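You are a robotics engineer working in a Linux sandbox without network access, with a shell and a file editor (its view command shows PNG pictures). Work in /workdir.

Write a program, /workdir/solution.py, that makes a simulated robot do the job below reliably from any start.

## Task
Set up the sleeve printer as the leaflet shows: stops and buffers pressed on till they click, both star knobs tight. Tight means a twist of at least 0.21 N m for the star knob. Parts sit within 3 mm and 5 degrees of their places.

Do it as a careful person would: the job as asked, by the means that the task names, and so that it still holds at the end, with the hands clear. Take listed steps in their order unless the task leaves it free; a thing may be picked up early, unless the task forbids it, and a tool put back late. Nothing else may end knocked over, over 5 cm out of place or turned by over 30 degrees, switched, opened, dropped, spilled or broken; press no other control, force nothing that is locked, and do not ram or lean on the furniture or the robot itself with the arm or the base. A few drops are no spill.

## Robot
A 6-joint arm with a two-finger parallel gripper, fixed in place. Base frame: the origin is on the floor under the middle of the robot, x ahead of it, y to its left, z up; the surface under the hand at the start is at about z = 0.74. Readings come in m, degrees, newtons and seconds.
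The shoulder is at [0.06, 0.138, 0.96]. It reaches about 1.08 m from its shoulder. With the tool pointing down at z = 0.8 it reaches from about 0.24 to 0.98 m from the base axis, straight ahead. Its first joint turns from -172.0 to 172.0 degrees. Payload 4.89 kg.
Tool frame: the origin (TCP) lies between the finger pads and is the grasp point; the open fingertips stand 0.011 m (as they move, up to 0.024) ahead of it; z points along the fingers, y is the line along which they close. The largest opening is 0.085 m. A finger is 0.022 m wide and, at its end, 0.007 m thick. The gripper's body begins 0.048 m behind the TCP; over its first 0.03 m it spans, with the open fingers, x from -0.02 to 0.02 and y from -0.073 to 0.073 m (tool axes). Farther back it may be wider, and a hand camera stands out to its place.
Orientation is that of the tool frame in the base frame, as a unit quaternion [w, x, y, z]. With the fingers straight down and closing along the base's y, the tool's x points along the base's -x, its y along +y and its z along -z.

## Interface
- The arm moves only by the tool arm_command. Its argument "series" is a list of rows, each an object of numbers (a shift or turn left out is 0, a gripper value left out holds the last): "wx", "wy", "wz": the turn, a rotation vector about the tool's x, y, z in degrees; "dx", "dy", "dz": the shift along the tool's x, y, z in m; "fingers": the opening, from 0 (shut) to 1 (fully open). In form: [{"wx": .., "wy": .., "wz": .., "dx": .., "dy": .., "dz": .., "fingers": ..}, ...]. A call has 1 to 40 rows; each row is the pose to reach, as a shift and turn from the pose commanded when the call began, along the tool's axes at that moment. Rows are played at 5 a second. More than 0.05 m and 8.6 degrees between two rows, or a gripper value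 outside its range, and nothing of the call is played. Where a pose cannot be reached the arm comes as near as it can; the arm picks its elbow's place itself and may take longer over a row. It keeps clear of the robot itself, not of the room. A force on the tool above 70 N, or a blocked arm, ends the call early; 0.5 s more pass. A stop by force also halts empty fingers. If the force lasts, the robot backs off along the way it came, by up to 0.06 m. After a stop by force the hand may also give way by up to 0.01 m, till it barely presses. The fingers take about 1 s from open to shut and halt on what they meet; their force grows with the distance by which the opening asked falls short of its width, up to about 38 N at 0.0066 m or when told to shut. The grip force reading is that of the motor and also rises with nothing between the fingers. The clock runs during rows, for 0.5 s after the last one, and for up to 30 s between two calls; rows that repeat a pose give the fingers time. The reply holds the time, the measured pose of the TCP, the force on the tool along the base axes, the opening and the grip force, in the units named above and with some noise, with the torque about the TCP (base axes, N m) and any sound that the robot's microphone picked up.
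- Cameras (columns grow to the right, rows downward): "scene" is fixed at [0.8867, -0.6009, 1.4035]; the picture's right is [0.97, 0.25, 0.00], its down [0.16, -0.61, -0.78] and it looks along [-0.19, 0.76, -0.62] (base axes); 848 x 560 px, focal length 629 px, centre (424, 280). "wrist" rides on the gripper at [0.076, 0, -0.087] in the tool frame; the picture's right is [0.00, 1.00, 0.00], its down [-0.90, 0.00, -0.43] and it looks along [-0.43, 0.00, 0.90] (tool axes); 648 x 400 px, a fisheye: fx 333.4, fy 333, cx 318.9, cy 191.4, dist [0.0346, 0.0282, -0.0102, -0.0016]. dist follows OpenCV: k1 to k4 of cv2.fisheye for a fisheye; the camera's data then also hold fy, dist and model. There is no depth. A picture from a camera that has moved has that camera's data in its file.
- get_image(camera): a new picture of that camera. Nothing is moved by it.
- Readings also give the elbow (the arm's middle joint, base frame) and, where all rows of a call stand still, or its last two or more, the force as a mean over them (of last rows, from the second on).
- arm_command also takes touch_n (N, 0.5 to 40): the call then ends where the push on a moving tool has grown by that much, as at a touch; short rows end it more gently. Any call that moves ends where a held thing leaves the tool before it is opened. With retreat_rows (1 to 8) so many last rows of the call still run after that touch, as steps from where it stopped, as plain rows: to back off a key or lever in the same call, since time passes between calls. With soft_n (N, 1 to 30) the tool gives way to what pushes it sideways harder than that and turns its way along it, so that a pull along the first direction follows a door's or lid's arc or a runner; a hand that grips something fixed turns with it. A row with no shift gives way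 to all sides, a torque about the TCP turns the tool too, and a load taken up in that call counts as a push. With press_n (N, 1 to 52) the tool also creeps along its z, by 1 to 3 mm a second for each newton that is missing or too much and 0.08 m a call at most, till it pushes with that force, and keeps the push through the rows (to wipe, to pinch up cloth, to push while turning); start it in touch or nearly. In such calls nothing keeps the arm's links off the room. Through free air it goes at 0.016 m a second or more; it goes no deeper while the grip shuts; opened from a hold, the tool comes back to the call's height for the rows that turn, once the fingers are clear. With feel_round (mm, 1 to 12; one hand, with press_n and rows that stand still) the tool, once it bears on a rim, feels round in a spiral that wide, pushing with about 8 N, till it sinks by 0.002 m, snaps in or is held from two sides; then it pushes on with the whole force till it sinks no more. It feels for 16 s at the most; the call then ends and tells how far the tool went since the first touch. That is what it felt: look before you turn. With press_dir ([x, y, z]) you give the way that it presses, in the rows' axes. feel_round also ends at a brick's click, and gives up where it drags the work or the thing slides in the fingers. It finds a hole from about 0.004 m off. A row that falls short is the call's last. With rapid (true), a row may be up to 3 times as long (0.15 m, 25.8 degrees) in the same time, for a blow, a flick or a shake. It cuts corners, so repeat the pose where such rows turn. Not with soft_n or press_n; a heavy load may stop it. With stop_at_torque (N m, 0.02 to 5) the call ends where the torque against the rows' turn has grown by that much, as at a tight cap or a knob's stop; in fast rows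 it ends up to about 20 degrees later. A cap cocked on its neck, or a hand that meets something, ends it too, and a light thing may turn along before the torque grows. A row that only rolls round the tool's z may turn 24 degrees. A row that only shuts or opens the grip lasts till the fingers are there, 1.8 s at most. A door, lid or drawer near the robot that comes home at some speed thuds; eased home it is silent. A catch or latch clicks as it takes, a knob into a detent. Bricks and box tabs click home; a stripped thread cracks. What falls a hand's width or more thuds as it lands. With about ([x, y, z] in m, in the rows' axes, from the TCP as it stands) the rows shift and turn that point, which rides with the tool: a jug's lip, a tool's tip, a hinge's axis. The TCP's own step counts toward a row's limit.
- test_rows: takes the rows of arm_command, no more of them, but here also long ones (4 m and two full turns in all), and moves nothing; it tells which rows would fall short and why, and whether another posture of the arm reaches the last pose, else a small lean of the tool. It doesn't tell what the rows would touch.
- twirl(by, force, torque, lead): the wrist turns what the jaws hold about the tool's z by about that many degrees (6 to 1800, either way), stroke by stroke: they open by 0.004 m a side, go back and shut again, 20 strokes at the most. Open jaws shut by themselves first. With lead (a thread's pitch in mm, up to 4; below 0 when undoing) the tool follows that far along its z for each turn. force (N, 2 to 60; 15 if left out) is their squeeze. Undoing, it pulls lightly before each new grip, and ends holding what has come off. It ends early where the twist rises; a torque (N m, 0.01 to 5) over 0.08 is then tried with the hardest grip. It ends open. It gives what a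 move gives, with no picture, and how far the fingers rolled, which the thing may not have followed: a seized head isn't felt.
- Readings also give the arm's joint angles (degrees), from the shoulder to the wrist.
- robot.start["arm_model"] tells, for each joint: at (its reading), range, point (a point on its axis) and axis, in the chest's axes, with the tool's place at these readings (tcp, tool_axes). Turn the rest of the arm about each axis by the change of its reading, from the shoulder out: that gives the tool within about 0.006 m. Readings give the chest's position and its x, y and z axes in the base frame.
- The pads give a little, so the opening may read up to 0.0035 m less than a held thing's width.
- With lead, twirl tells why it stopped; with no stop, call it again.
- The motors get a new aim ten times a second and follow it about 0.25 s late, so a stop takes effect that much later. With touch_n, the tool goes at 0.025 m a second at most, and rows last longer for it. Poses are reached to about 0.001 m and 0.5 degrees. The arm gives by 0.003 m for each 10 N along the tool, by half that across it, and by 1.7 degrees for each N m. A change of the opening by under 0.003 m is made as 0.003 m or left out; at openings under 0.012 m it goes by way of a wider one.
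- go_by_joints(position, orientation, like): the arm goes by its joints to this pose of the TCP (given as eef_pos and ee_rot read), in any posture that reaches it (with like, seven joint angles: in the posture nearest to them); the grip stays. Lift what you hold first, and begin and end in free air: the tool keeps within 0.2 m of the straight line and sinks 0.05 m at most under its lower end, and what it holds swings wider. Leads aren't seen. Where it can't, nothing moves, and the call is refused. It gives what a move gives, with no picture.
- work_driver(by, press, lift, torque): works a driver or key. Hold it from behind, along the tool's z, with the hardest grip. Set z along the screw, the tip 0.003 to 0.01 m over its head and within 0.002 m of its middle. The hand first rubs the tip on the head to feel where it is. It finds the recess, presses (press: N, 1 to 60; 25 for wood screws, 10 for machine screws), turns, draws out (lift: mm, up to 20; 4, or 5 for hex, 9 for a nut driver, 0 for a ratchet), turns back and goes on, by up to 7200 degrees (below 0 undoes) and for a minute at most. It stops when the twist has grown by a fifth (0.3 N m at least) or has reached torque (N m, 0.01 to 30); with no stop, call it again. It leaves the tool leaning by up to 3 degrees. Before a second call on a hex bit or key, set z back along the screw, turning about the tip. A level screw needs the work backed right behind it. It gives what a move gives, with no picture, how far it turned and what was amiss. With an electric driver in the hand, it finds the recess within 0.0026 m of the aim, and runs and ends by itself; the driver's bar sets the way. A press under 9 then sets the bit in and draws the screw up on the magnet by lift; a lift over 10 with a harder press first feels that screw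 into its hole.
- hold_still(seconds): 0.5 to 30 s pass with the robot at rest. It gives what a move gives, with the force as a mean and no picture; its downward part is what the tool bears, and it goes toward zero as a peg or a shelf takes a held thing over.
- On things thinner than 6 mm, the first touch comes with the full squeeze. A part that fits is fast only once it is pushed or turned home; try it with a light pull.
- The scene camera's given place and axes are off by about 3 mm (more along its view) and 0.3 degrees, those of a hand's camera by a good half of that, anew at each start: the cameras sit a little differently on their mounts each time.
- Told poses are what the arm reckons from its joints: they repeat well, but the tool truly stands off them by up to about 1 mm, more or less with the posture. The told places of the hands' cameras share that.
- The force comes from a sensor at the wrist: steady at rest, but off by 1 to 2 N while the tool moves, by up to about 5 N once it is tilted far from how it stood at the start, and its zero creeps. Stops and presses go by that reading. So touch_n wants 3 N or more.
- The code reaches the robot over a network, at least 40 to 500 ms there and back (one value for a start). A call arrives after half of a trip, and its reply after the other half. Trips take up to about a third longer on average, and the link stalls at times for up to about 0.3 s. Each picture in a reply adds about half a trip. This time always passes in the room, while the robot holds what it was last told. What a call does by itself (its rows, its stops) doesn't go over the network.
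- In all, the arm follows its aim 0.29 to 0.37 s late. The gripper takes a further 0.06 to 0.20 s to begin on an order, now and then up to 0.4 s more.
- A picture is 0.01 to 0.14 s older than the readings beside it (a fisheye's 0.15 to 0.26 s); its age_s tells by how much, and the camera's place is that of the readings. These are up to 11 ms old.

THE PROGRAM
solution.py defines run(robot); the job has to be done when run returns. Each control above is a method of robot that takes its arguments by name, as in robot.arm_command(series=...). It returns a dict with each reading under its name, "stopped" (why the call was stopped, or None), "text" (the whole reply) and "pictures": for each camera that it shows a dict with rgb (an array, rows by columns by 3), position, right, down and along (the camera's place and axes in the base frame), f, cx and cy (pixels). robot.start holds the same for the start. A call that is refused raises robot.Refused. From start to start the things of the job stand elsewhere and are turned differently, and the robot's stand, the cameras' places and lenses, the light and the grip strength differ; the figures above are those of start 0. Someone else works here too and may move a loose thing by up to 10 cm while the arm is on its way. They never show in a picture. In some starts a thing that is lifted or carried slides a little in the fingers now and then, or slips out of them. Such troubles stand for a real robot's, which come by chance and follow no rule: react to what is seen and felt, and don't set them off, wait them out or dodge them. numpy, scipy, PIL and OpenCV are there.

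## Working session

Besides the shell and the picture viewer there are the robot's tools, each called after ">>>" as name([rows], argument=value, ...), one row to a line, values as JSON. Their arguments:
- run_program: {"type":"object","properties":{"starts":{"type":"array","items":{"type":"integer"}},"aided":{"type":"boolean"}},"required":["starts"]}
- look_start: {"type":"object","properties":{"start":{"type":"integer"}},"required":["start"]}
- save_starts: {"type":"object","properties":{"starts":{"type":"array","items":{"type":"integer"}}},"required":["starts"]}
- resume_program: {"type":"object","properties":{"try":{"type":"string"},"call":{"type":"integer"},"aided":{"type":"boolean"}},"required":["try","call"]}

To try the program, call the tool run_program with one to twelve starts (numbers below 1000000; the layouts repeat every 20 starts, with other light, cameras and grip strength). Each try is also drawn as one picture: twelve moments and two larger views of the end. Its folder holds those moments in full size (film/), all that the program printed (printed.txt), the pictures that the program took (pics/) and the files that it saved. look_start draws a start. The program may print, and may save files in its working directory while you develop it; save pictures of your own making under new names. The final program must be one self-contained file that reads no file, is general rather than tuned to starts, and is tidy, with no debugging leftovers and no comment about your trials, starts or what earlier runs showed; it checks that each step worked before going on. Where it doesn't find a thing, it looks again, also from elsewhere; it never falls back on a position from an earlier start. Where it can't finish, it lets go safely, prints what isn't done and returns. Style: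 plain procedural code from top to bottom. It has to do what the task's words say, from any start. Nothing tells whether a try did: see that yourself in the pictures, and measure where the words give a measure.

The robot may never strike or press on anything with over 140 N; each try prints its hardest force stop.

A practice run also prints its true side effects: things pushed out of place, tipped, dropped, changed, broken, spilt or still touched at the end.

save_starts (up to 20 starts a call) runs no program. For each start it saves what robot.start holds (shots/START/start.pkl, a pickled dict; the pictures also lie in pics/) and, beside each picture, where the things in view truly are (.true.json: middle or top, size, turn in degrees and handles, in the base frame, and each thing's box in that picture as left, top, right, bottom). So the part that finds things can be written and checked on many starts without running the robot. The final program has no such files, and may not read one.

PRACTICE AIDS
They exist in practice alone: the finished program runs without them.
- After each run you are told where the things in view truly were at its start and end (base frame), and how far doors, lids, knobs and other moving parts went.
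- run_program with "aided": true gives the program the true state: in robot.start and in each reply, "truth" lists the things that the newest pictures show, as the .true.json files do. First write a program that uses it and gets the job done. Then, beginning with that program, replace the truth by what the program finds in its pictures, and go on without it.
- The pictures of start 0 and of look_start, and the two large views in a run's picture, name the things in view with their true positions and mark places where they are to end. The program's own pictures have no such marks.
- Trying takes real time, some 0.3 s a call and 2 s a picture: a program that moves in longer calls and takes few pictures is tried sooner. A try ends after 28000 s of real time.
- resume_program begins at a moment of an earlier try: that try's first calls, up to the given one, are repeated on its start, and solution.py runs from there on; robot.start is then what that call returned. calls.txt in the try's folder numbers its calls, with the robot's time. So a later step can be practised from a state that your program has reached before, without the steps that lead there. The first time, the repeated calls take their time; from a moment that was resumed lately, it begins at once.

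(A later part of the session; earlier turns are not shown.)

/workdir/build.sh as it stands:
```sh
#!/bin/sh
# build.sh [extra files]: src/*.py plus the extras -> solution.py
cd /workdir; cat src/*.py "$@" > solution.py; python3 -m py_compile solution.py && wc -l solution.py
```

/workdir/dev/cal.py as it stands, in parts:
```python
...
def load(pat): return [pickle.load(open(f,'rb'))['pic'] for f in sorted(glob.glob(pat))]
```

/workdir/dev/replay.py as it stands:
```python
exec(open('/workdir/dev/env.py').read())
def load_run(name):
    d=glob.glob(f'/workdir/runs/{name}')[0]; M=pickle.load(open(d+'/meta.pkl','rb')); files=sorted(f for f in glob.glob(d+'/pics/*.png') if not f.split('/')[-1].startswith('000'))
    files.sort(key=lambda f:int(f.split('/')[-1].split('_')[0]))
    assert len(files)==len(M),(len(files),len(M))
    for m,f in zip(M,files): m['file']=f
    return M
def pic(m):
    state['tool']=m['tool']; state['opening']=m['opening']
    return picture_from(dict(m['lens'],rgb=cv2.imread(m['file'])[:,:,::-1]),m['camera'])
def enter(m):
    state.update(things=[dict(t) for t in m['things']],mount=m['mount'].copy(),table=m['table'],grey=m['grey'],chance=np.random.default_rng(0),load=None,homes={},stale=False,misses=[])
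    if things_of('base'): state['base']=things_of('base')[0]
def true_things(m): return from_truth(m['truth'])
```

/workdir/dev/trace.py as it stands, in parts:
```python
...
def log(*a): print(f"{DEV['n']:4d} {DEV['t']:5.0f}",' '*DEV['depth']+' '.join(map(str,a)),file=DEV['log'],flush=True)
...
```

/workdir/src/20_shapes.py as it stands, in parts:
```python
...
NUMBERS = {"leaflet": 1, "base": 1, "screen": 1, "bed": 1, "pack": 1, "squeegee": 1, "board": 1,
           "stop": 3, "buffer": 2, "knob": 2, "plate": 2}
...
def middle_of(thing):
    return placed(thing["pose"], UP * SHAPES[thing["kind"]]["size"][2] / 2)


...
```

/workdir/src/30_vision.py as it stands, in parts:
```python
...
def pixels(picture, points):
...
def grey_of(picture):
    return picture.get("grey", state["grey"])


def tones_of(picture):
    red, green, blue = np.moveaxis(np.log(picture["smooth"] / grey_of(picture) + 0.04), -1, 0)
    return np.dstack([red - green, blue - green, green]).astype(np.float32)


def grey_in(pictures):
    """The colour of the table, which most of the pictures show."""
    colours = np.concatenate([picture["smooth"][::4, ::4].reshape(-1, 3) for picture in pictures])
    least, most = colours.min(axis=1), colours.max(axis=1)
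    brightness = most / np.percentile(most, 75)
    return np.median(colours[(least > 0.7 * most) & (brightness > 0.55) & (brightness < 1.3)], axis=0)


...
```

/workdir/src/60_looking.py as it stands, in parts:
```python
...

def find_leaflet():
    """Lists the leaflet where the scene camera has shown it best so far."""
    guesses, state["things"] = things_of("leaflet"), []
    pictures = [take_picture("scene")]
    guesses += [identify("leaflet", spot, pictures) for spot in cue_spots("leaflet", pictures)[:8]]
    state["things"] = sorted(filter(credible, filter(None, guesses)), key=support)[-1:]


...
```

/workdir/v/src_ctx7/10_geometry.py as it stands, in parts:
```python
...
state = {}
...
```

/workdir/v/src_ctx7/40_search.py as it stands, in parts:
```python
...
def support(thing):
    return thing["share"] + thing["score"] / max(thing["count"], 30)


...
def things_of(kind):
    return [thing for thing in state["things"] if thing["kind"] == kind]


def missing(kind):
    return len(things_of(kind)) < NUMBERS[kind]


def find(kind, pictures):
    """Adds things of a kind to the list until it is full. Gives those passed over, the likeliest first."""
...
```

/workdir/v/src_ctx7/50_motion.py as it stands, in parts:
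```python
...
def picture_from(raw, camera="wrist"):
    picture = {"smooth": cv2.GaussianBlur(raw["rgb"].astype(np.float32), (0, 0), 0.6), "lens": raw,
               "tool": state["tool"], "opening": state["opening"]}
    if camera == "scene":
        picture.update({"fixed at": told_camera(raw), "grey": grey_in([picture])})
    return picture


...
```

```bash
cd /workdir; python3 - <<'E'
def sub(p,old,new):
    p='src/'+p; s=open(p).read(); assert s.count(old)==1,(p,old,s.count(old)); open(p,'w').write(s.replace(old,new))
sub('60_looking.py','''        find_leaflet()
        state["grey"] = grey_in(pictures)
''','''        find_leaflet()
        if missing("leaflet") and variant < 2:
            continue
        state["grey"] = grey_in(pictures)
''')
E
cat > dev/t36.py <<'E'
exec(open('/workdir/dev/replay.py').read())
rng=np.random.default_rng(0)
def dpic(m,k):
    state['tool']=m['tool']; state['opening']=m['opening']; im=cv2.imread(m['file'])[:,:,::-1]
    if k!=1: im=np.clip(im*k+rng.normal(size=im.shape)*(k<1)*.8,0,255).round()
    return picture_from(dict(m['lens'],rgb=im),m['camera'])
for d in sorted(glob.glob('/workdir/runs/025_*'))[int(sys.argv[1])::2]:
    M=load_run(d.split('/')[-1]); i=[j for j,m in enumerate(M) if m['label'].startswith('measure')][0]; ref=[t for t in M[i]['things'] if t['kind']!='leaflet']
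    for k in (1,.3,1.35):
        enter(M[i]); state['things']=things_of('leaflet')
        W=[dpic(m,k) for m in M[:i] if m['camera']=='wrist']; state['grey']=grey_in(W[:9]); find('base',W[:9])
        for kind in ("screen", "bed", "pack", "squeegee", "board"): find(kind,W[:17])
        for kind in NUMBERS:
            if kind!='leaflet': find(kind,W)
        err=[(t['kind'],round(min([norm(middle_of(t)-middle_of(o)) for o in things_of(t['kind'])],default=999))) for t in ref]
        print(d[-3:],k,state['grey'].round(),len(ref),[e for e in err if e[1]>3],min((round(support(t),2),t['kind']) for t in state['things'] if 'share' in t),flush=True)
E
python3 dev/t36.py 0 > v/a.txt 2>&1 & python3 dev/t36.py 1 > v/b.txt 2>&1; wait; cat v/a.txt v/b.txt | sed -E 's/ +/ /g;s/np.float64//g'
```

```text
116 1 [109. 104. 91.] 15 [] ((1.4), 'board')
116 0.3 [33. 31. 27.] 15 [] ((1.38), 'board')
116 1.35 [147. 141. 123.] 15 [] ((1.39), 'board')
160 1 [82. 83. 74.] 15 [] ((1.41), 'pack')
160 0.3 [24. 25. 22.] 15 [] ((1.42), 'pack')
160 1.35 [110. 112. 99.] 15 [] ((1.41), 'pack')
163 1 [127. 121. 101.] 15 [] ((1.38), 'board')
163 0.3 [38. 36. 30.] 15 [] ((1.37), 'board')
163 1.35 [175. 165. 139.] 15 [('knob', 999), ('knob', 999)] ((1.36), 'pack')
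172 1 [117. 115. 99.] 15 [] ((1.31), 'pack')
172 0.3 [35. 34. 30.] 15 [] ((1.32), 'pack')
172 1.35 [161. 158. 136.] 15 [('knob', 999), ('knob', 999)] ((1.24), 'pack')
174 1 [117. 123. 114.] 15 [] ((1.45), 'board')
174 0.3 [35. 37. 34.] 15 [] ((1.44), 'board')
174 1.35 [161. 171. 158.] 15 [] ((1.26), 'pack')
132 1 [129. 128. 111.] 15 [] ((1.41), 'pack')
132 0.3 [39. 38. 33.] 15 [] ((1.41), 'pack')
132 1.35 [178. 177. 154.] 15 [('knob', 999), ('knob', 999)] ((1.3), 'pack')
161 1 [121. 113. 92.] 15 [] ((1.36), 'board')
161 0.3 [36. 34. 28.] 15 [] ((1.35), 'board')
161 1.35 [168. 157. 128.] 15 [('knob', 999), ('knob', 999)] ((1.35), 'board')
167 1 [128. 125. 108.] 15 [] ((1.39), 'board')
167 0.3 [38. 37. 32.] 15 [] ((1.38), 'board')
167 1.35 [176. 172. 147.] 15 [('knob', 999), ('knob', 999)] ((1.27), 'pack')
173 1 [110. 107. 92.] 15 [] ((1.42), 'board')
173 0.3 [33. 32. 28.] 15 [] ((1.4), 'board')
173 1.35 [148. 145. 125.] 15 [] ((1.44), 'board')
178 1 [123. 112. 92.] 15 [] ((1.28), 'knob')
178 0.3 [37. 34. 28.] 15 [] ((1.32), 'knob')
178 1.35 [169. 155. 127.] 15 [('knob', 999), ('knob', 999)] ((1.19), 'board')
```

```bash
cd /workdir
grep -n "grey_of\|range(7)\|opening\"\] > 4\|variant < 2" src/*.py; python3 - <<'E'
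import cv2,numpy as np,glob,pickle
R=[]
for d in glob.glob('/workdir/shots/*'):
    S=pickle.load(open(d+'/start.pkl','rb')); im=S['pictures']['wrist']['rgb']; R.append((np.percentile(im.max(2),75),d.split('/')[-1],im))
R.sort(key=lambda r:-r[0]); ims=[]
for p,n,im in R[:6]:
    im=np.ascontiguousarray(im[:,:,::-1]).astype(np.uint8); print(n,p,(im.max(2)>250).mean().round(3)); cv2.putText(im,n,(5,25),0,.9,(0,0,255),2); ims.append(im)
cv2.imwrite('/workdir/v/bright.png',np.vstack([np.hstack(ims[:3]),np.hstack(ims[3:])]))
G=[]
for f in glob.glob('/workdir/runs/*/meta.pkl'):
    try: M=pickle.load(open(f,'rb')); G.append((round(float(M[-1]['grey'][1])),f.split('/')[-2]))
    except Exception as e: pass
G.sort(); print(len(G),G[:4],G[-8:])
E
```

```text
src/30_vision.py:34:def grey_of(picture):
src/30_vision.py:39:    red, green, blue = np.moveaxis(np.log(picture["smooth"] / grey_of(picture) + 0.04), -1, 0)
src/30_vision.py:110:    found = peaks[rows, best - 1] & (peak > grey_of(picture).mean() / 33)
src/60_looking.py:93:        if missing("leaflet") and variant < 2:
src/60_looking.py:174:            tones = np.log(colours.sum(-1) + grey_of(picture).mean() / 6)
src/80_handling.py:131:    if state["opening"] > 4 and travel(tool):
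src/90_job.py:35:    for again in range(7):
329 207.0 0.047
13 180.0 0.013
11 179.0 0.01
333 179.0 0.001
313 175.0 0.003
317 173.0 0.006
117 [(97, '010_start14'), (100, '025_start160'), (102, '012_start14'), (103, '020_start75')] [(132, '019_start68'), (132, '023_start120'), (133, '019_start64'), (133, '024_start157'), (134, '020_start77'), (134, '022_start120'), (135, '019_start63'), (152, '019_start62')]
```

View /workdir/v/bright.png

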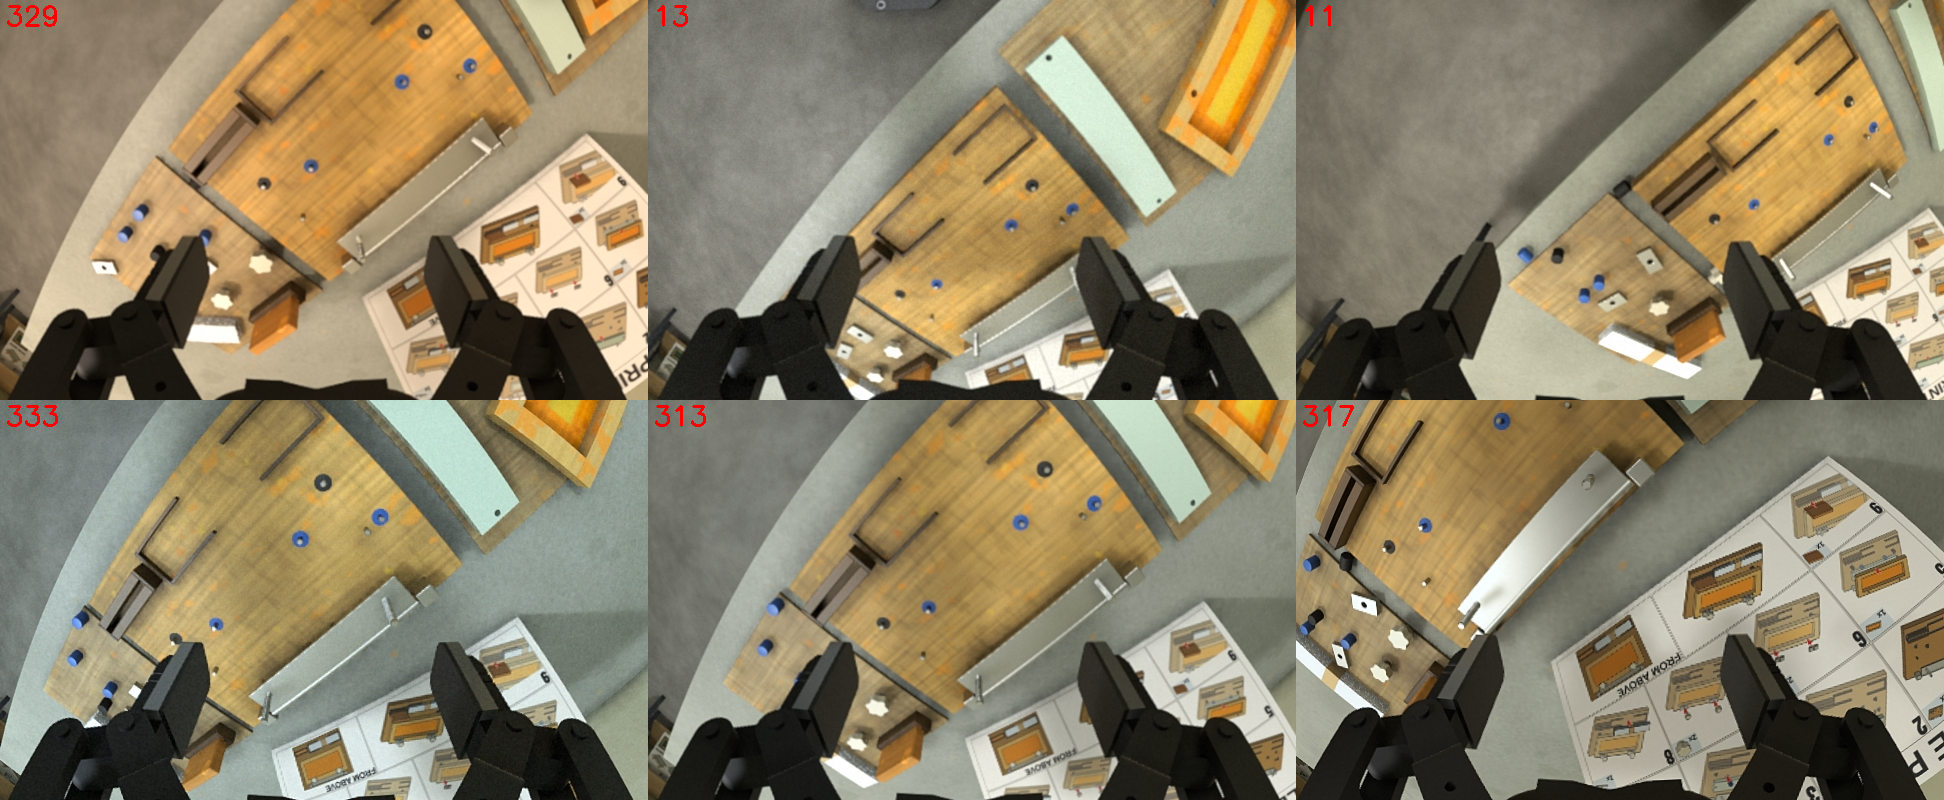

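```bash
cd /workdir; python3 - <<'E'
def sub(p,old,new):
    p='src/'+p; s=open(p).read(); assert s.count(old)==1,(p,old,s.count(old)); open(p,'w').write(s.replace(old,new))
sub('30_vision.py','''def tones_of(picture):
    red, green, blue = np.moveaxis(np.log(picture["smooth"] / grey_of(picture) + 0.04), -1, 0)
    return np.dstack([red - green, blue - green, green]).astype(np.float32)
''','''def tones_of(picture):
    """The tones of all pixels. Burnt-out ones have lost their tint, and pass for cream as well as white."""
    red, green, blue = np.moveaxis(np.log(picture["smooth"] / grey_of(picture) + 0.04), -1, 0)
    tones = np.dstack([red - green, blue - green, green]).astype(np.float32)
    burnt = (picture["smooth"] > [245, 245, 190]).all(axis=-1)
    tones[burnt] = np.maximum(tones[burnt] * [0, 0, 1], [0.01, 0.075, 0.5])
    return tones
''')
E
sed -i 's/for k in (1,.3,1.35):/for k in (1,1.2,1.35,1.55):/; s/^        enter(M\[i\]); state/        t0=time.time(); enter(M[i]); state/; s/,flush=True)/,round(time.time()-t0),flush=True)/' dev/t36.py
python3 dev/t36.py 0 > v/a.txt 2>&1 & python3 dev/t36.py 1 > v/b.txt 2>&1; wait; cat v/a.txt v/b.txt | sed -E 's/ +/ /g;s/np.float64//g'
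```

```text
Still running in the background as job /tmp/bash_jobs.1000/342ac6455a64 (pid 3663).
```

```bash
cd /workdir; cat /tmp/bash_jobs.1000/342ac6455a64/rc; pgrep -af t36; grep -n "burnt" src/30_vision.py; cat v/a.txt v/b.txt | sed -E 's/ +/ /g;s/np.float64//g'
```

```text
0
42:    burnt = (picture["smooth"] > [245, 245, 190]).all(axis=-1)
43:    tones[burnt] = np.maximum(tones[burnt] * [0, 0, 1], [0.01, 0.075, 0.5])
116 1 [109. 104. 91.] 15 [] ((1.4), 'board') 23
116 1.2 [131. 125. 109.] 15 [] ((1.4), 'board') 23
116 1.35 [147. 141. 123.] 15 [] ((1.4), 'board') 22
116 1.55 [173. 165. 144.] 15 [] ((1.39), 'board') 23
160 1 [82. 83. 74.] 15 [] ((1.41), 'pack') 22
160 1.2 [ 98. 100. 88.] 15 [] ((1.41), 'pack') 23
160 1.35 [110. 112. 99.] 15 [] ((1.42), 'pack') 22
160 1.55 [127. 129. 114.] 15 [] ((1.39), 'pack') 22
163 1 [127. 121. 101.] 15 [] ((1.38), 'board') 27
163 1.2 [153. 145. 121.] 15 [] ((1.38), 'board') 27
163 1.35 [175. 165. 139.] 15 [] ((1.35), 'pack') 31
163 1.55 [201. 190. 159.] 15 [] ((1.13), 'pack') 34
172 1 [117. 115. 99.] 15 [] ((1.31), 'pack') 28
172 1.2 [140. 138. 119.] 15 [] ((1.3), 'pack') 29
172 1.35 [161. 158. 136.] 15 [] ((1.22), 'pack') 32
172 1.55 [185. 182. 157.] 15 [] ((1.12), 'pack') 34
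174 1 [117. 123. 114.] 15 [] ((1.45), 'board') 23
174 1.2 [140. 148. 137.] 15 [] ((1.42), 'pack') 24
174 1.35 [161. 171. 158.] 15 [] ((1.31), 'pack') 24
174 1.55 [185. 196. 181.] 15 [] ((1.1), 'pack') 24
132 1 [129. 128. 111.] 15 [] ((1.42), 'pack') 33
132 1.2 [156. 154. 134.] 15 [] ((1.39), 'pack') 35
132 1.35 [178. 177. 154.] 15 [] ((1.31), 'pack') 39
132 1.55 [206. 205. 177.] 15 [('pack', 999)] ((1.41), 'board') 162
161 1 [121. 113. 92.] 15 [] ((1.36), 'board') 25
161 1.2 [145. 136. 111.] 15 [] ((1.34), 'board') 28
161 1.35 [168. 157. 128.] 15 [] ((1.35), 'board') 28
161 1.55 [193. 180. 148.] 15 [] ((1.29), 'pack') 36
167 1 [128. 125. 108.] 15 [] ((1.39), 'board') 24
167 1.2 [153. 150. 129.] 15 [] ((1.35), 'pack') 24
167 1.35 [176. 172. 147.] 15 [] ((1.2), 'pack') 24
167 1.55 [202. 197. 169.] 15 [] ((1.13), 'pack') 41
173 1 [110. 107. 92.] 15 [] ((1.42), 'board') 24
173 1.2 [132. 129. 111.] 15 [] ((1.42), 'board') 24
173 1.35 [148. 145. 125.] 15 [] ((1.42), 'board') 23
173 1.55 [172. 168. 145.] 15 [] ((1.25), 'pack') 30
178 1 [123. 112. 92.] 15 [] ((1.4), 'board') 20
178 1.2 [148. 134. 110.] 15 [] ((1.39), 'board') 25
178 1.35 [169. 155. 127.] 15 [] ((1.37), 'board') 22
178 1.55 [195. 178. 145.] 15 [] ((1.34), 'board') 44
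```

```bash
cd /workdir; ./build.sh dev/trace.py; awk 'length>110' src/*.py | wc -l; cp -r src v/src_ctx8a
```

```text
1737 solution.py
0
```

>>> run_program(starts=[160,329,336,348,309,312,333,354,315,317,318,319])

```text
start 160: the program ran to its end; ended at 2131 s after 741 calls; force stops 0; side effects: none; picture: runs/029_start160/film.png
truly, at the start (base frame, m): printer base middle [0.605, 0.216, 0.765], turned -45.0 degrees; printing bed middle [0.452, 0.429, 0.755], turned 52.0 degrees; orange screen middle [0.297, 0.562, 0.757], turned 46.0 degrees; clamp plate middle [0.977, 0.045, 0.75], turned -168.0 degrees; clamp plate middle [0.781, -0.099, 0.75], turned -75.0 degrees; small squeegee middle [0.887, 0.11, 0.788], turned -45.0 degrees; blank sleeve pack middle [0.914, -0.115, 0.756], turned -132.0 degrees; register stop middle [0.752, -0.157, 0.749], turned -117.0 degrees; register stop middle [0.88, -0.019, 0.755], turned -20.0 degrees; register stop middle [0.926, 0.014, 0.755], turned -175.0 degrees; rubber buffer middle [0.632, -0.057, 0.749], turned 141.0 degrees; rubber buffer middle [0.839, -0.035, 0.756], turned 159.0 degrees; star knob middle [0.817, 0.058, 0.758], turned -170.0 degrees; star knob middle [0.87, 0.028, 0.758], turned 135.0 degrees
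truly, at the end (base frame, m): printer base middle [0.605, 0.216, 0.765], turned -45.0 degrees; printing bed middle [0.632, 0.242, 0.776], turned -45.0 degrees; orange screen middle [0.631, 0.243, 0.798], turned -45.0 degrees; clamp plate middle [0.613, 0.35, 0.814], turned 135.0 degrees; clamp plate middle [0.739, 0.223, 0.814], turned -45.0 degrees; small squeegee middle [0.623, 0.064, 0.809], turned -45.0 degrees; blank sleeve pack middle [0.501, 0.186, 0.777], turned 135.0 degrees; star knob middle [0.612, 0.35, 0.83], turned 176.0 degrees; star knob middle [0.739, 0.223, 0.83], turned 115.0 degrees; press parts board middle [0.841, -0.014, 0.754], turned -45.0 degrees; hinge plate middle [0.685, 0.295, 0.787], turned to -0.0 degrees (shut 0.0, open 100.0)
truly, parts that move: hinge plate turns from 0 (shut) to 100 (open) degrees: -0 at the start, -0 to -0 on the way, -0 at the end
The printer is set up.

start 329: the program ran to its end; ended at 2284 s after 780 calls; force stops 0; side effects: none; picture: runs/029_start329/film.png
truly, at the start (base frame, m): printer base middle [0.605, 0.145, 0.765], turned -45.0 degrees; printing bed middle [0.413, 0.33, 0.755], turned 43.0 degrees; orange screen middle [0.308, 0.408, 0.757], turned -143.0 degrees; clamp plate middle [0.83, -0.247, 0.75], turned -87.0 degrees; clamp plate middle [0.823, -0.068, 0.75], turned -48.0 degrees; small squeegee middle [0.887, 0.039, 0.788], turned -45.0 degrees; blank sleeve pack middle [0.957, -0.142, 0.756], turned 93.0 degrees; register stop middle [0.762, -0.054, 0.755], turned 99.0 degrees; register stop middle [0.723, -0.144, 0.755], turned 135.0 degrees; register stop middle [0.761, -0.181, 0.755], turned 135.0 degrees; rubber buffer middle [0.677, -0.048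, 0.752], turned 25.0 degrees; rubber buffer middle [0.792, -0.134, 0.756], turned -172.0 degrees; star knob middle [0.795, 0.025, 0.758], turned 163.0 degrees; star knob middle [0.87, -0.042, 0.758], turned 135.0 degrees; hinge plate middle [0.684, 0.225, 0.787], turned to -0.0 degrees (shut 0.0, open 100.0); printer leaflet middle [0.815, 0.393, 0.873], turned -49.0 degrees
truly, at the end (base frame, m): printer base middle [0.604, 0.145, 0.765], turned -45.0 degrees; orange screen middle [0.632, 0.172, 0.798], turned -45.0 degrees; clamp plate middle [0.739, 0.152, 0.814], turned -46.0 degrees; clamp plate middle [0.612, 0.28, 0.814], turned -45.0 degrees; small squeegee middle [0.623, -0.006, 0.809], turned -45.0 degrees; blank sleeve pack middle [0.501, 0.115, 0.777], turned 135.0 degrees; rubber buffer middle [0.676, 0.039, 0.777], turned 58.0 degrees; rubber buffer middle [0.499, 0.216, 0.777], turned -129.0 degrees; star knob middle [0.612, 0.279, 0.83], turned 176.0 degrees; star knob middle [0.739, 0.152, 0.83], turned 115.0 degrees; press parts board middle [0.841, -0.085, 0.754], turned -45.0 degrees
truly, parts that move: hinge plate turns from 0 (shut) to 100 (open) degrees: -0 at the start, -0 to -0 on the way, -0 at the end
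The printer is set up.

start 336: the program ran to its end; ended at 2318 s after 763 calls; force stops 0; side effects: none; picture: runs/029_start336/film.png
truly, at the start (base frame, m): printer base middle [0.605, 0.216, 0.765], turned -45.0 degrees; printing bed middle [0.449, 0.395, 0.755], turned 47.0 degrees; orange screen middle [0.327, 0.579, 0.757], turned -74.0 degrees; clamp plate middle [0.703, -0.1, 0.75], turned -150.0 degrees; clamp plate middle [0.847, -0.051, 0.75], turned -42.0 degrees; small squeegee middle [0.887, 0.11, 0.788], turned -45.0 degrees; blank sleeve pack middle [0.867, -0.124, 0.756], turned 49.0 degrees; register stop middle [0.666, -0.024, 0.755], turned 69.0 degrees; register stop middle [0.79, -0.067, 0.755], turned 72.0 degrees; register stop middle [0.783, -0.112, 0.755], turned 138.0 degrees; rubber buffer middle [0.769, 0.016, 0.756], turned -175.0 degrees; rubber buffer middle [0.839, 0.054, 0.756], turned -45.0 degrees; star knob middle [0.793, 0.082, 0.758], turned 176.0 degrees; star knob middle [0.87, 0.028, 0.758], turned 135.0 degrees
truly, at the end (base frame, m): printer base middle [0.605, 0.216, 0.765], turned -45.0 degrees; orange screen middle [0.632, 0.243, 0.798], turned -45.0 degrees; clamp plate middle [0.612, 0.35, 0.814], turned 135.0 degrees; clamp plate middle [0.739, 0.224, 0.814], turned -45.0 degrees; small squeegee middle [0.624, 0.064, 0.809], turned -45.0 degrees; blank sleeve pack middle [0.501, 0.184, 0.777], turned -45.0 degrees; rubber buffer middle [0.676, 0.11, 0.777], turned -47.0 degrees; star knob middle [0.612, 0.35, 0.83], turned 174.0 degrees; star knob middle [0.739, 0.223, 0.83], turned 114.0 degrees; press parts board middle [0.841, -0.014, 0.754], turned -45.0 degrees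; hinge plate middle [0.684, 0.296, 0.787], turned to -0.0 degrees (shut 0.0, open 100.0)
truly, parts that move: hinge plate turns from 0 (shut) to 100 (open) degrees: -0 at the start, -0 to -0 on the way, -0 at the end
The printer is set up.

start 348: the program ran to its end; ended at 2038 s after 708 calls; force stops 0; side effects: none; picture: runs/029_start348/film.png
truly, at the start (base frame, m): printer base middle [0.499, 0.18, 0.765], turned -45.0 degrees; printing bed middle [0.306, 0.351, 0.755], turned 40.0 degrees; orange screen middle [0.177, 0.515, 0.757], turned -81.0 degrees; clamp plate middle [0.62, 0.001, 0.75], turned -50.0 degrees; clamp plate middle [0.723, -0.054, 0.75], turned -45.0 degrees; small squeegee middle [0.781, 0.074, 0.788], turned -45.0 degrees; blank sleeve pack middle [0.766, -0.149, 0.756], turned 43.0 degrees; register stop middle [0.537, -0.091, 0.749], turned 133.0 degrees; register stop middle [0.617, -0.108, 0.755], turned 135.0 degrees; register stop middle [0.703, -0.092, 0.755], turned -60.0 degrees; rubber buffer middle [0.614, -0.057, 0.756], turned 70.0 degrees; rubber buffer middle [0.744, -0.098, 0.756], turned 33.0 degrees; star knob middle [0.743, 0.045, 0.758], turned 112.0 degrees; star knob middle [0.801, -0.021, 0.758], turned 88.0 degrees; hinge plate middle [0.578, 0.26, 0.787], turned to -0.0 degrees (shut 0.0, open 100.0); printer leaflet middle [0.686, 0.424, 0.873], turned -43.0 degrees
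truly, at the end (base frame, m): printer base middle [0.498, 0.18, 0.765], turned -45.0 degrees; orange screen middle [0.525, 0.207, 0.798], turned -45.0 degrees; clamp plate middle [0.506, 0.315, 0.814], turned -45.0 degrees; clamp plate middle [0.633, 0.188, 0.814], turned -45.0 degrees; small squeegee middle [0.517, 0.029, 0.809], turned -45.0 degrees; blank sleeve pack middle [0.396, 0.15, 0.777], turned -45.0 degrees; rubber buffer middle [0.392, 0.251, 0.777], turned 104.0 degrees; rubber buffer middle [0.569, 0.075, 0.777], turned 64.0 degrees; star knob middle [0.505, 0.315, 0.83], turned 53.0 degrees; star knob middle [0.633, 0.188, 0.83], turned 54.0 degrees; press parts board middle [0.735, -0.05, 0.754], turned -45.0 degrees
truly, parts that move: hinge plate turns from 0 (shut) to 100 (open) degrees: -0 at the start, -0 to -0 on the way, -0 at the end
The printer is set up.

start 309: the program ran to its end; ended at 2018 s after 741 calls; force stops 0; side effects: none; picture: runs/029_start309/film.png
truly, at the start (base frame, m): printer base middle [0.605, 0.145, 0.765], turned -45.0 degrees; printing bed middle [0.413, 0.33, 0.755], turned 43.0 degrees; orange screen middle [0.308, 0.408, 0.757], turned -143.0 degrees; clamp plate middle [0.83, -0.247, 0.75], turned -87.0 degrees; clamp plate middle [0.823, -0.068, 0.75], turned -48.0 degrees; small squeegee middle [0.887, 0.039, 0.788], turned -45.0 degrees; blank sleeve pack middle [0.957, -0.142, 0.756], turned 93.0 degrees; register stop middle [0.762, -0.054, 0.755], turned 99.0 degrees; register stop middle [0.723, -0.144, 0.755], turned 135.0 degrees; register stop middle [0.761, -0.181, 0.755], turned 135.0 degrees; rubber buffer middle [0.677, -0.048, 0.752], turned 25.0 degrees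; rubber buffer middle [0.792, -0.134, 0.756], turned -172.0 degrees; star knob middle [0.795, 0.025, 0.758], turned 163.0 degrees; star knob middle [0.87, -0.042, 0.758], turned 135.0 degrees; hinge plate middle [0.684, 0.225, 0.787], turned to -0.0 degrees (shut 0.0, open 100.0); press parts board middle [0.841, -0.085, 0.754], turned -45.0 degrees
truly, at the end (base frame, m): printer base middle [0.604, 0.145, 0.765], turned -45.0 degrees; orange screen middle [0.631, 0.172, 0.798], turned -45.0 degrees; clamp plate middle [0.739, 0.152, 0.814], turned -45.0 degrees; clamp plate middle [0.613, 0.28, 0.814], turned -45.0 degrees; small squeegee middle [0.624, -0.008, 0.809], turned -45.0 degrees; blank sleeve pack middle [0.502, 0.116, 0.777], turned 135.0 degrees; rubber buffer middle [0.499, 0.216, 0.777], turned -141.0 degrees; star knob middle [0.612, 0.28, 0.83], turned 176.0 degrees; star knob middle [0.739, 0.152, 0.83], turned 115.0 degrees; press parts board middle [0.841, -0.085, 0.754], turned -45.0 degrees
truly, parts that move: hinge plate turns from 0 (shut) to 100 (open) degrees: -0 at the start, -0 to -0 on the way, -0 at the end
The printer is set up.

start 312: the program ran to its end; ended at 2887 s after 1030 calls; force stops 0; side effects: none; picture: runs/029_start312/film.png
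truly, at the start (base frame, m): printer base middle [0.66, 0.017, 0.765], turned -134.0 degrees; printing bed middle [0.542, 0.212, 0.754], turned 62.0 degrees; orange screen middle [0.299, 0.339, 0.757], turned 17.0 degrees; clamp plate middle [0.813, -0.152, 0.75], turned -41.0 degrees; clamp plate middle [0.859, -0.203, 0.75], turned -130.0 degrees; small squeegee middle [0.923, -0.072, 0.788], turned -41.0 degrees; blank sleeve pack middle [0.938, -0.272, 0.756], turned 49.0 degrees; register stop middle [0.776, -0.196, 0.755], turned -114.0 degrees; register stop middle [0.904, -0.125, 0.755], turned 89.0 degrees; register stop middle [0.761, -0.263, 0.755], turned -22.0 degrees; rubber buffer middle [0.801, -0.08, 0.75], turned 128.0 degrees; rubber buffer middle [0.915, -0.207, 0.756], turned 127.0 degrees; star knob middle [1.029, -0.133, 0.758], turned -89.0 degrees; star knob middle [0.869, -0.266, 0.758], turned -28.0 degrees; screen board middle [0.41, 0.276, 0.743], turned -45.0 degrees; printer leaflet middle [0.852, 0.275, 0.873], turned -49.0 degrees
truly, at the end (base frame, m): printer base middle [0.66, 0.017, 0.765], turned -134.0 degrees; orange screen middle [0.688, -0.01, 0.798], turned -134.0 degrees; clamp plate middle [0.795, 0.01, 0.814], turned 45.0 degrees; clamp plate middle [0.67, -0.118, 0.814], turned -135.0 degrees; small squeegee middle [0.509, -0.003, 0.809], turned -134.0 degrees; blank sleeve pack middle [0.629, 0.12, 0.777], turned 45.0 degrees; star knob middle [0.795, 0.011, 0.83], turned -89.0 degrees; star knob middle [0.669, -0.118, 0.83], turned -36.0 degrees; hinge plate middle [0.741, -0.062, 0.787], turned to -0.0 degrees (shut 0.0, open 100.0); screen board middle [0.41, 0.276, 0.743], turned -45.0 degrees; printer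 leaflet middle [0.852, 0.275, 0.873], turned -49.0 degrees
truly, parts that move: hinge plate turns from 0 (shut) to 100 (open) degrees: -0 at the start, -0 to -0 on the way, -0 at the end
The printer is set up.

start 333: the program ran to its end; ended at 2056 s after 681 calls; force stops 0; side effects: none; picture: runs/029_start333/film.png
truly, at the start (base frame, m): printer base middle [0.605, 0.216, 0.765], turned -45.0 degrees; printing bed middle [0.435, 0.383, 0.755], turned 45.0 degrees; orange screen middle [0.314, 0.576, 0.757], turned 157.0 degrees; clamp plate middle [0.793, 0.022, 0.75], turned 48.0 degrees; clamp plate middle [0.849, -0.021, 0.75], turned -26.0 degrees; small squeegee middle [0.887, 0.11, 0.788], turned -45.0 degrees; blank sleeve pack middle [0.948, -0.038, 0.756], turned -142.0 degrees; register stop middle [0.661, -0.04, 0.755], turned -166.0 degrees; register stop middle [0.784, -0.035, 0.755], turned -134.0 degrees; register stop middle [0.728, -0.079, 0.755], turned 69.0 degrees; rubber buffer middle [0.965, 0.074, 0.756], turned -108.0 degrees; rubber buffer middle [0.82, -0.059, 0.756], turned 126.0 degrees; star knob middle [0.817, 0.081, 0.758], turned 135.0 degrees; star knob middle [0.905, 0.033, 0.758], turned 23.0 degrees; hinge plate middle [0.684, 0.296, 0.787], turned to -0.0 degrees (shut 0.0, open 100.0); screen board middle [0.37, 0.448, 0.743], turned -45.0 degrees
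truly, at the end (base frame, m): printer base middle [0.604, 0.216, 0.765], turned -45.0 degrees; orange screen middle [0.632, 0.243, 0.798], turned -45.0 degrees; clamp plate middle [0.612, 0.35, 0.814], turned -45.0 degrees; clamp plate middle [0.739, 0.223, 0.814], turned -45.0 degrees; small squeegee middle [0.623, 0.064, 0.809], turned -46.0 degrees; blank sleeve pack middle [0.502, 0.185, 0.777], turned 135.0 degrees; star knob middle [0.612, 0.35, 0.83], turned 115.0 degrees; star knob middle [0.739, 0.223, 0.83], turned -65.0 degrees; press parts board middle [0.841, -0.014, 0.754], turned -45.0 degrees; hinge plate middle [0.684, 0.295, 0.787], turned to -0.0 degrees (shut 0.0, open 100.0)
truly, parts that move: hinge plate turns from 0 (shut) to 100 (open) degrees: -0 at the start, -0 to -0 on the way, -0 at the end
The printer is set up.

start 354: the program ran to its end; ended at 1926 s after 668 calls; force stops 0; side effects: none; picture: runs/029_start354/film.png
truly, at the start (base frame, m): printer base middle [0.675, 0.216, 0.765], turned -45.0 degrees; printing bed middle [0.498, 0.393, 0.755], turned 51.0 degrees; orange screen middle [0.38, 0.558, 0.757], turned 21.0 degrees; clamp plate middle [0.87, 0.028, 0.75], turned 119.0 degrees; clamp plate middle [0.882, -0.061, 0.75], turned 47.0 degrees; small squeegee middle [0.958, 0.11, 0.788], turned -45.0 degrees; blank sleeve pack middle [0.938, -0.176, 0.755], turned 83.0 degrees; register stop middle [0.746, -0.063, 0.755], turned 40.0 degrees; register stop middle [0.846, -0.034, 0.755], turned 145.0 degrees; register stop middle [0.972, -0.012, 0.755], turned 141.0 degrees; rubber buffer middle [1.04, 0.05, 0.756], turned -106.0 degrees; rubber buffer middle [0.832, -0.121,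 0.756], turned 172.0 degrees; star knob middle [0.874, 0.115, 0.758], turned 72.0 degrees; star knob middle [0.8, -0.05, 0.758], turned 141.0 degrees
truly, at the end (base frame, m): printer base middle [0.675, 0.216, 0.765], turned -45.0 degrees; orange screen middle [0.702, 0.242, 0.798], turned -45.0 degrees; clamp plate middle [0.683, 0.351, 0.814], turned 135.0 degrees; clamp plate middle [0.81, 0.223, 0.814], turned -45.0 degrees; small squeegee middle [0.694, 0.064, 0.809], turned -45.0 degrees; blank sleeve pack middle [0.572, 0.186, 0.777], turned 135.0 degrees; star knob middle [0.682, 0.35, 0.83], turned 47.0 degrees; star knob middle [0.81, 0.223, 0.83], turned 174.0 degrees; press parts board middle [0.912, -0.014, 0.754], turned -45.0 degrees; hinge plate middle [0.755, 0.296, 0.787], turned to -0.0 degrees (shut 0.0, open 100.0)
truly, parts that move: hinge plate turns from 0 (shut) to 100 (open) degrees: -0 at the start, -0 to -0 on the way, -0 at the end
The printer is set up.

start 315: the program ran to its end; ended at 1954 s after 682 calls; force stops 0; side effects: none; picture: runs/029_start315/film.png
truly, at the start (base frame, m): printer base middle [0.642, 0.24, 0.765], turned 45.0 degrees; printing bed middle [0.487, 0.458, 0.755], turned 54.0 degrees; orange screen middle [0.341, 0.584, 0.757], turned -146.0 degrees; clamp plate middle [0.869, 0.121, 0.75], turned 102.0 degrees; clamp plate middle [0.865, 0.016, 0.75], turned -45.0 degrees; small squeegee middle [0.923, 0.145, 0.788], turned -45.0 degrees; blank sleeve pack middle [0.891, -0.133, 0.756], turned -174.0 degrees; register stop middle [0.75, 0.03, 0.755], turned -36.0 degrees; register stop middle [0.781, -0.063, 0.755], turned 109.0 degrees; register stop middle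 [0.837, -0.011, 0.755], turned 114.0 degrees; rubber buffer middle [0.707, 0.041, 0.753], turned 54.0 degrees; rubber buffer middle [0.743, -0.042, 0.756], turned 137.0 degrees; star knob middle [1.006, 0.004, 0.758], turned 107.0 degrees; star knob middle [0.776, -0.005, 0.758], turned -47.0 degrees; screen board middle [0.412, 0.512, 0.743], turned -36.0 degrees; hinge plate middle [0.563, 0.321, 0.787], turned to -0.0 degrees (shut 0.0, open 100.0)
truly, at the end (base frame, m): printer base middle [0.642, 0.24, 0.765], turned 45.0 degrees; orange screen middle [0.615, 0.268, 0.798], turned 44.0 degrees; clamp plate middle [0.508, 0.249, 0.814], turned 44.0 degrees; clamp plate middle [0.636, 0.375, 0.814], turned 45.0 degrees; small squeegee middle [0.794, 0.259, 0.809], turned 45.0 degrees; blank sleeve pack middle [0.671, 0.137, 0.777], turned -135.0 degrees; register stop middle [0.515, 0.168, 0.777], turned 20.0 degrees; rubber buffer middle [0.57, 0.135, 0.777], turned 101.0 degrees; rubber buffer middle [0.748, 0.311, 0.777], turned 162.0 degrees; star knob middle [0.636, 0.375, 0.83], turned 145.0 degrees; star knob middle [0.507, 0.249, 0.83], turned -104.0 degrees; printer leaflet middle [0.903, 0.485, 0.873], turned -40.0 degrees; hinge plate middle [0.563, 0.321, 0.787], turned to -0.0 degrees (shut 0.0, open 100.0); press parts board middle [0.877, 0.021, 0.754], turned -45.0 degrees
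truly, parts that move: hinge plate turns from 0 (shut) to 100 (open) degrees: -0 at the start, -0 to -0 on the way, -0 at the end
The printer is set up.

start 317: the program ran to its end; ended at 2377 s after 776 calls; force stops 0; side effects: none; picture: runs/029_start317/film.png
truly, at the start (base frame, m): printer base middle [0.463, 0.145, 0.765], turned -45.0 degrees; printing bed middle [0.293, 0.306, 0.755], turned 42.0 degrees; orange screen middle [0.114, 0.453, 0.757], turned 164.0 degrees; clamp plate middle [0.618, -0.042, 0.75], turned 74.0 degrees; clamp plate middle [0.712, -0.139, 0.75], turned -12.0 degrees; small squeegee middle [0.756, 0.02, 0.788], turned -46.0 degrees; blank sleeve pack middle [0.757, -0.18, 0.756], turned 44.0 degrees; register stop middle [0.553, -0.122, 0.755], turned 134.0 degrees; register stop middle [0.66, -0.19, 0.755], turned 2.0 degrees; register stop middle [0.68, -0.102, 0.755], turned 47.0 degrees; rubber buffer middle [0.556, -0.057, 0.749], turned 60.0 degrees; rubber buffer middle [0.64, -0.157, 0.756], turned -67.0 degrees; star knob middle [0.662, 0.012, 0.758], turned -38.0 degrees; star knob middle [0.726, -0.049, 0.758], turned -180.0 degrees; hinge plate middle [0.543, 0.225, 0.787], turned to -0.0 degrees (shut 0.0, open 100.0); printer leaflet middle [0.644, 0.44, 0.873], turned -50.0 degrees
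truly, at the end (base frame, m): printer base middle [0.463, 0.145, 0.765], turned -45.0 degrees; orange screen middle [0.491, 0.172, 0.798], turned -45.0 degrees; clamp plate middle [0.471, 0.279, 0.814], turned 135.0 degrees; clamp plate middle [0.598, 0.152, 0.814], turned -45.0 degrees; small squeegee middle [0.483, -0.007, 0.809], turned -45.0 degrees; blank sleeve pack middle [0.36, 0.115, 0.777], turned -45.0 degrees; rubber buffer middle [0.534, 0.039, 0.777], turned 102.0 degrees; rubber buffer middle [0.357, 0.216, 0.777], turned -22.0 degrees; star knob middle [0.471, 0.279, 0.83], turned -68.0 degrees; star knob middle [0.598, 0.152, 0.83], turned 115.0 degrees; press parts board middle [0.709, -0.103, 0.754], turned -46.0 degrees
truly, parts that move: hinge plate turns from 0 (shut) to 100 (open) degrees: -0 at the start, -0 to -0 on the way, -0 at the end
The printer is set up.

start 318: the program ran to its end; ended at 2360 s after 784 calls; force stops 0; side effects: none; picture: runs/029_start318/film.png
truly, at the start (base frame, m): printer base middle [0.569, 0.18, 0.765], turned -45.0 degrees; printing bed middle [0.396, 0.386, 0.755], turned 44.0 degrees; orange screen middle [0.352, 0.545, 0.757], turned -125.0 degrees; clamp plate middle [0.738, 0.002, 0.75], turned -45.0 degrees; clamp plate middle [0.832, -0.057, 0.75], turned 62.0 degrees; small squeegee middle [0.852, 0.074, 0.788], turned -45.0 degrees; blank sleeve pack middle [0.945, -0.091, 0.755], turned 42.0 degrees; register stop middle [0.615, -0.074, 0.755], turned -145.0 degrees; register stop middle [0.688, -0.108, 0.755], turned 135.0 degrees; register stop middle [0.775, -0.054, 0.755], turned -72.0 degrees; rubber buffer middle [0.689, -0.032, 0.756], turned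 135.0 degrees; rubber buffer middle [0.783, -0.095, 0.756], turned 31.0 degrees; star knob middle [0.677, -0.152, 0.752], turned 127.0 degrees; star knob middle [0.719, -0.071, 0.758], turned -50.0 degrees
truly, at the end (base frame, m): printer base middle [0.569, 0.18, 0.765], turned -45.0 degrees; orange screen middle [0.596, 0.207, 0.798], turned -45.0 degrees; clamp plate middle [0.577, 0.315, 0.814], turned -45.0 degrees; clamp plate middle [0.704, 0.187, 0.814], turned -45.0 degrees; small squeegee middle [0.588, 0.028, 0.809], turned -45.0 degrees; blank sleeve pack middle [0.466, 0.15, 0.777], turned -45.0 degrees; star knob middle [0.704, 0.187, 0.83], turned 175.0 degrees; star knob middle [0.577, 0.315, 0.83], turned -65.0 degrees; hinge plate middle [0.649, 0.26, 0.787], turned to -0.0 degrees (shut 0.0, open 100.0); press parts board middle [0.806, -0.049, 0.754], turned -45.0 degrees
truly, parts that move: hinge plate turns from 0 (shut) to 100 (open) degrees: -0 at the start, -0 to -0 on the way, -0 at the end
The printer is set up.

start 319: the program ran to its end; ended at 4253 s after 1760 calls; force stops 0; side effects: none; picture: runs/029_start319/film.png
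truly, at the start (base frame, m): printer base middle [0.64, 0.039, 0.765], turned -45.0 degrees; printing bed middle [0.485, 0.208, 0.755], turned -133.0 degrees; orange screen middle [0.375, 0.321, 0.757], turned 48.0 degrees; clamp plate middle [0.786, -0.12, 0.75], turned 172.0 degrees; clamp plate middle [0.829, -0.17, 0.75], turned 85.0 degrees; small squeegee middle [0.923, -0.067, 0.788], turned -45.0 degrees; blank sleeve pack middle [0.925, -0.267, 0.756], turned 45.0 degrees; register stop middle [0.799, -0.313, 0.755], turned -171.0 degrees; register stop middle [0.759, -0.25, 0.755], turned 135.0 degrees; register stop middle [0.847, -0.273, 0.755], turned 19.0 degrees; rubber buffer middle [0.673, -0.231, 0.75], turned 162.0 degrees; rubber buffer middle [0.923, -0.191, 0.756], turned 160.0 degrees; star knob middle [0.996, -0.105, 0.758], turned 44.0 degrees; star knob middle [0.799, -0.226, 0.758], turned 42.0 degrees; hinge plate middle [0.72, 0.119, 0.787], turned to -0.0 degrees (shut 0.0, open 100.0); press parts board middle [0.877, -0.191, 0.754], turned -45.0 degrees
truly, at the end (base frame, m): printer base middle [0.64, 0.039, 0.765], turned -45.0 degrees; orange screen middle [0.666, 0.066, 0.798], turned -45.0 degrees; clamp plate middle [0.775, 0.046, 0.814], turned 135.0 degrees; small squeegee middle [0.923, -0.067, 0.788], turned -45.0 degrees; blank sleeve pack middle [0.925, -0.267, 0.756], turned 45.0 degrees; rubber buffer middle [0.711, -0.067, 0.777], turned 168.0 degrees; star knob middle [0.787, -0.25, 0.758], turned -60.0 degrees; press parts board middle [0.877, -0.191, 0.754], turned -45.0 degrees; hinge plate middle [0.72, 0.119, 0.787], turned to -0.0 degrees (shut 0.0, open 100.0)
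truly, parts that move: hinge plate turns from 0 (shut) to 100 (open) degrees: -0 at the start, -0 to -0 on the way, -0 at the end
Stopped because the knob would not go on. Not done: knob, knob, pack, squeegee
```

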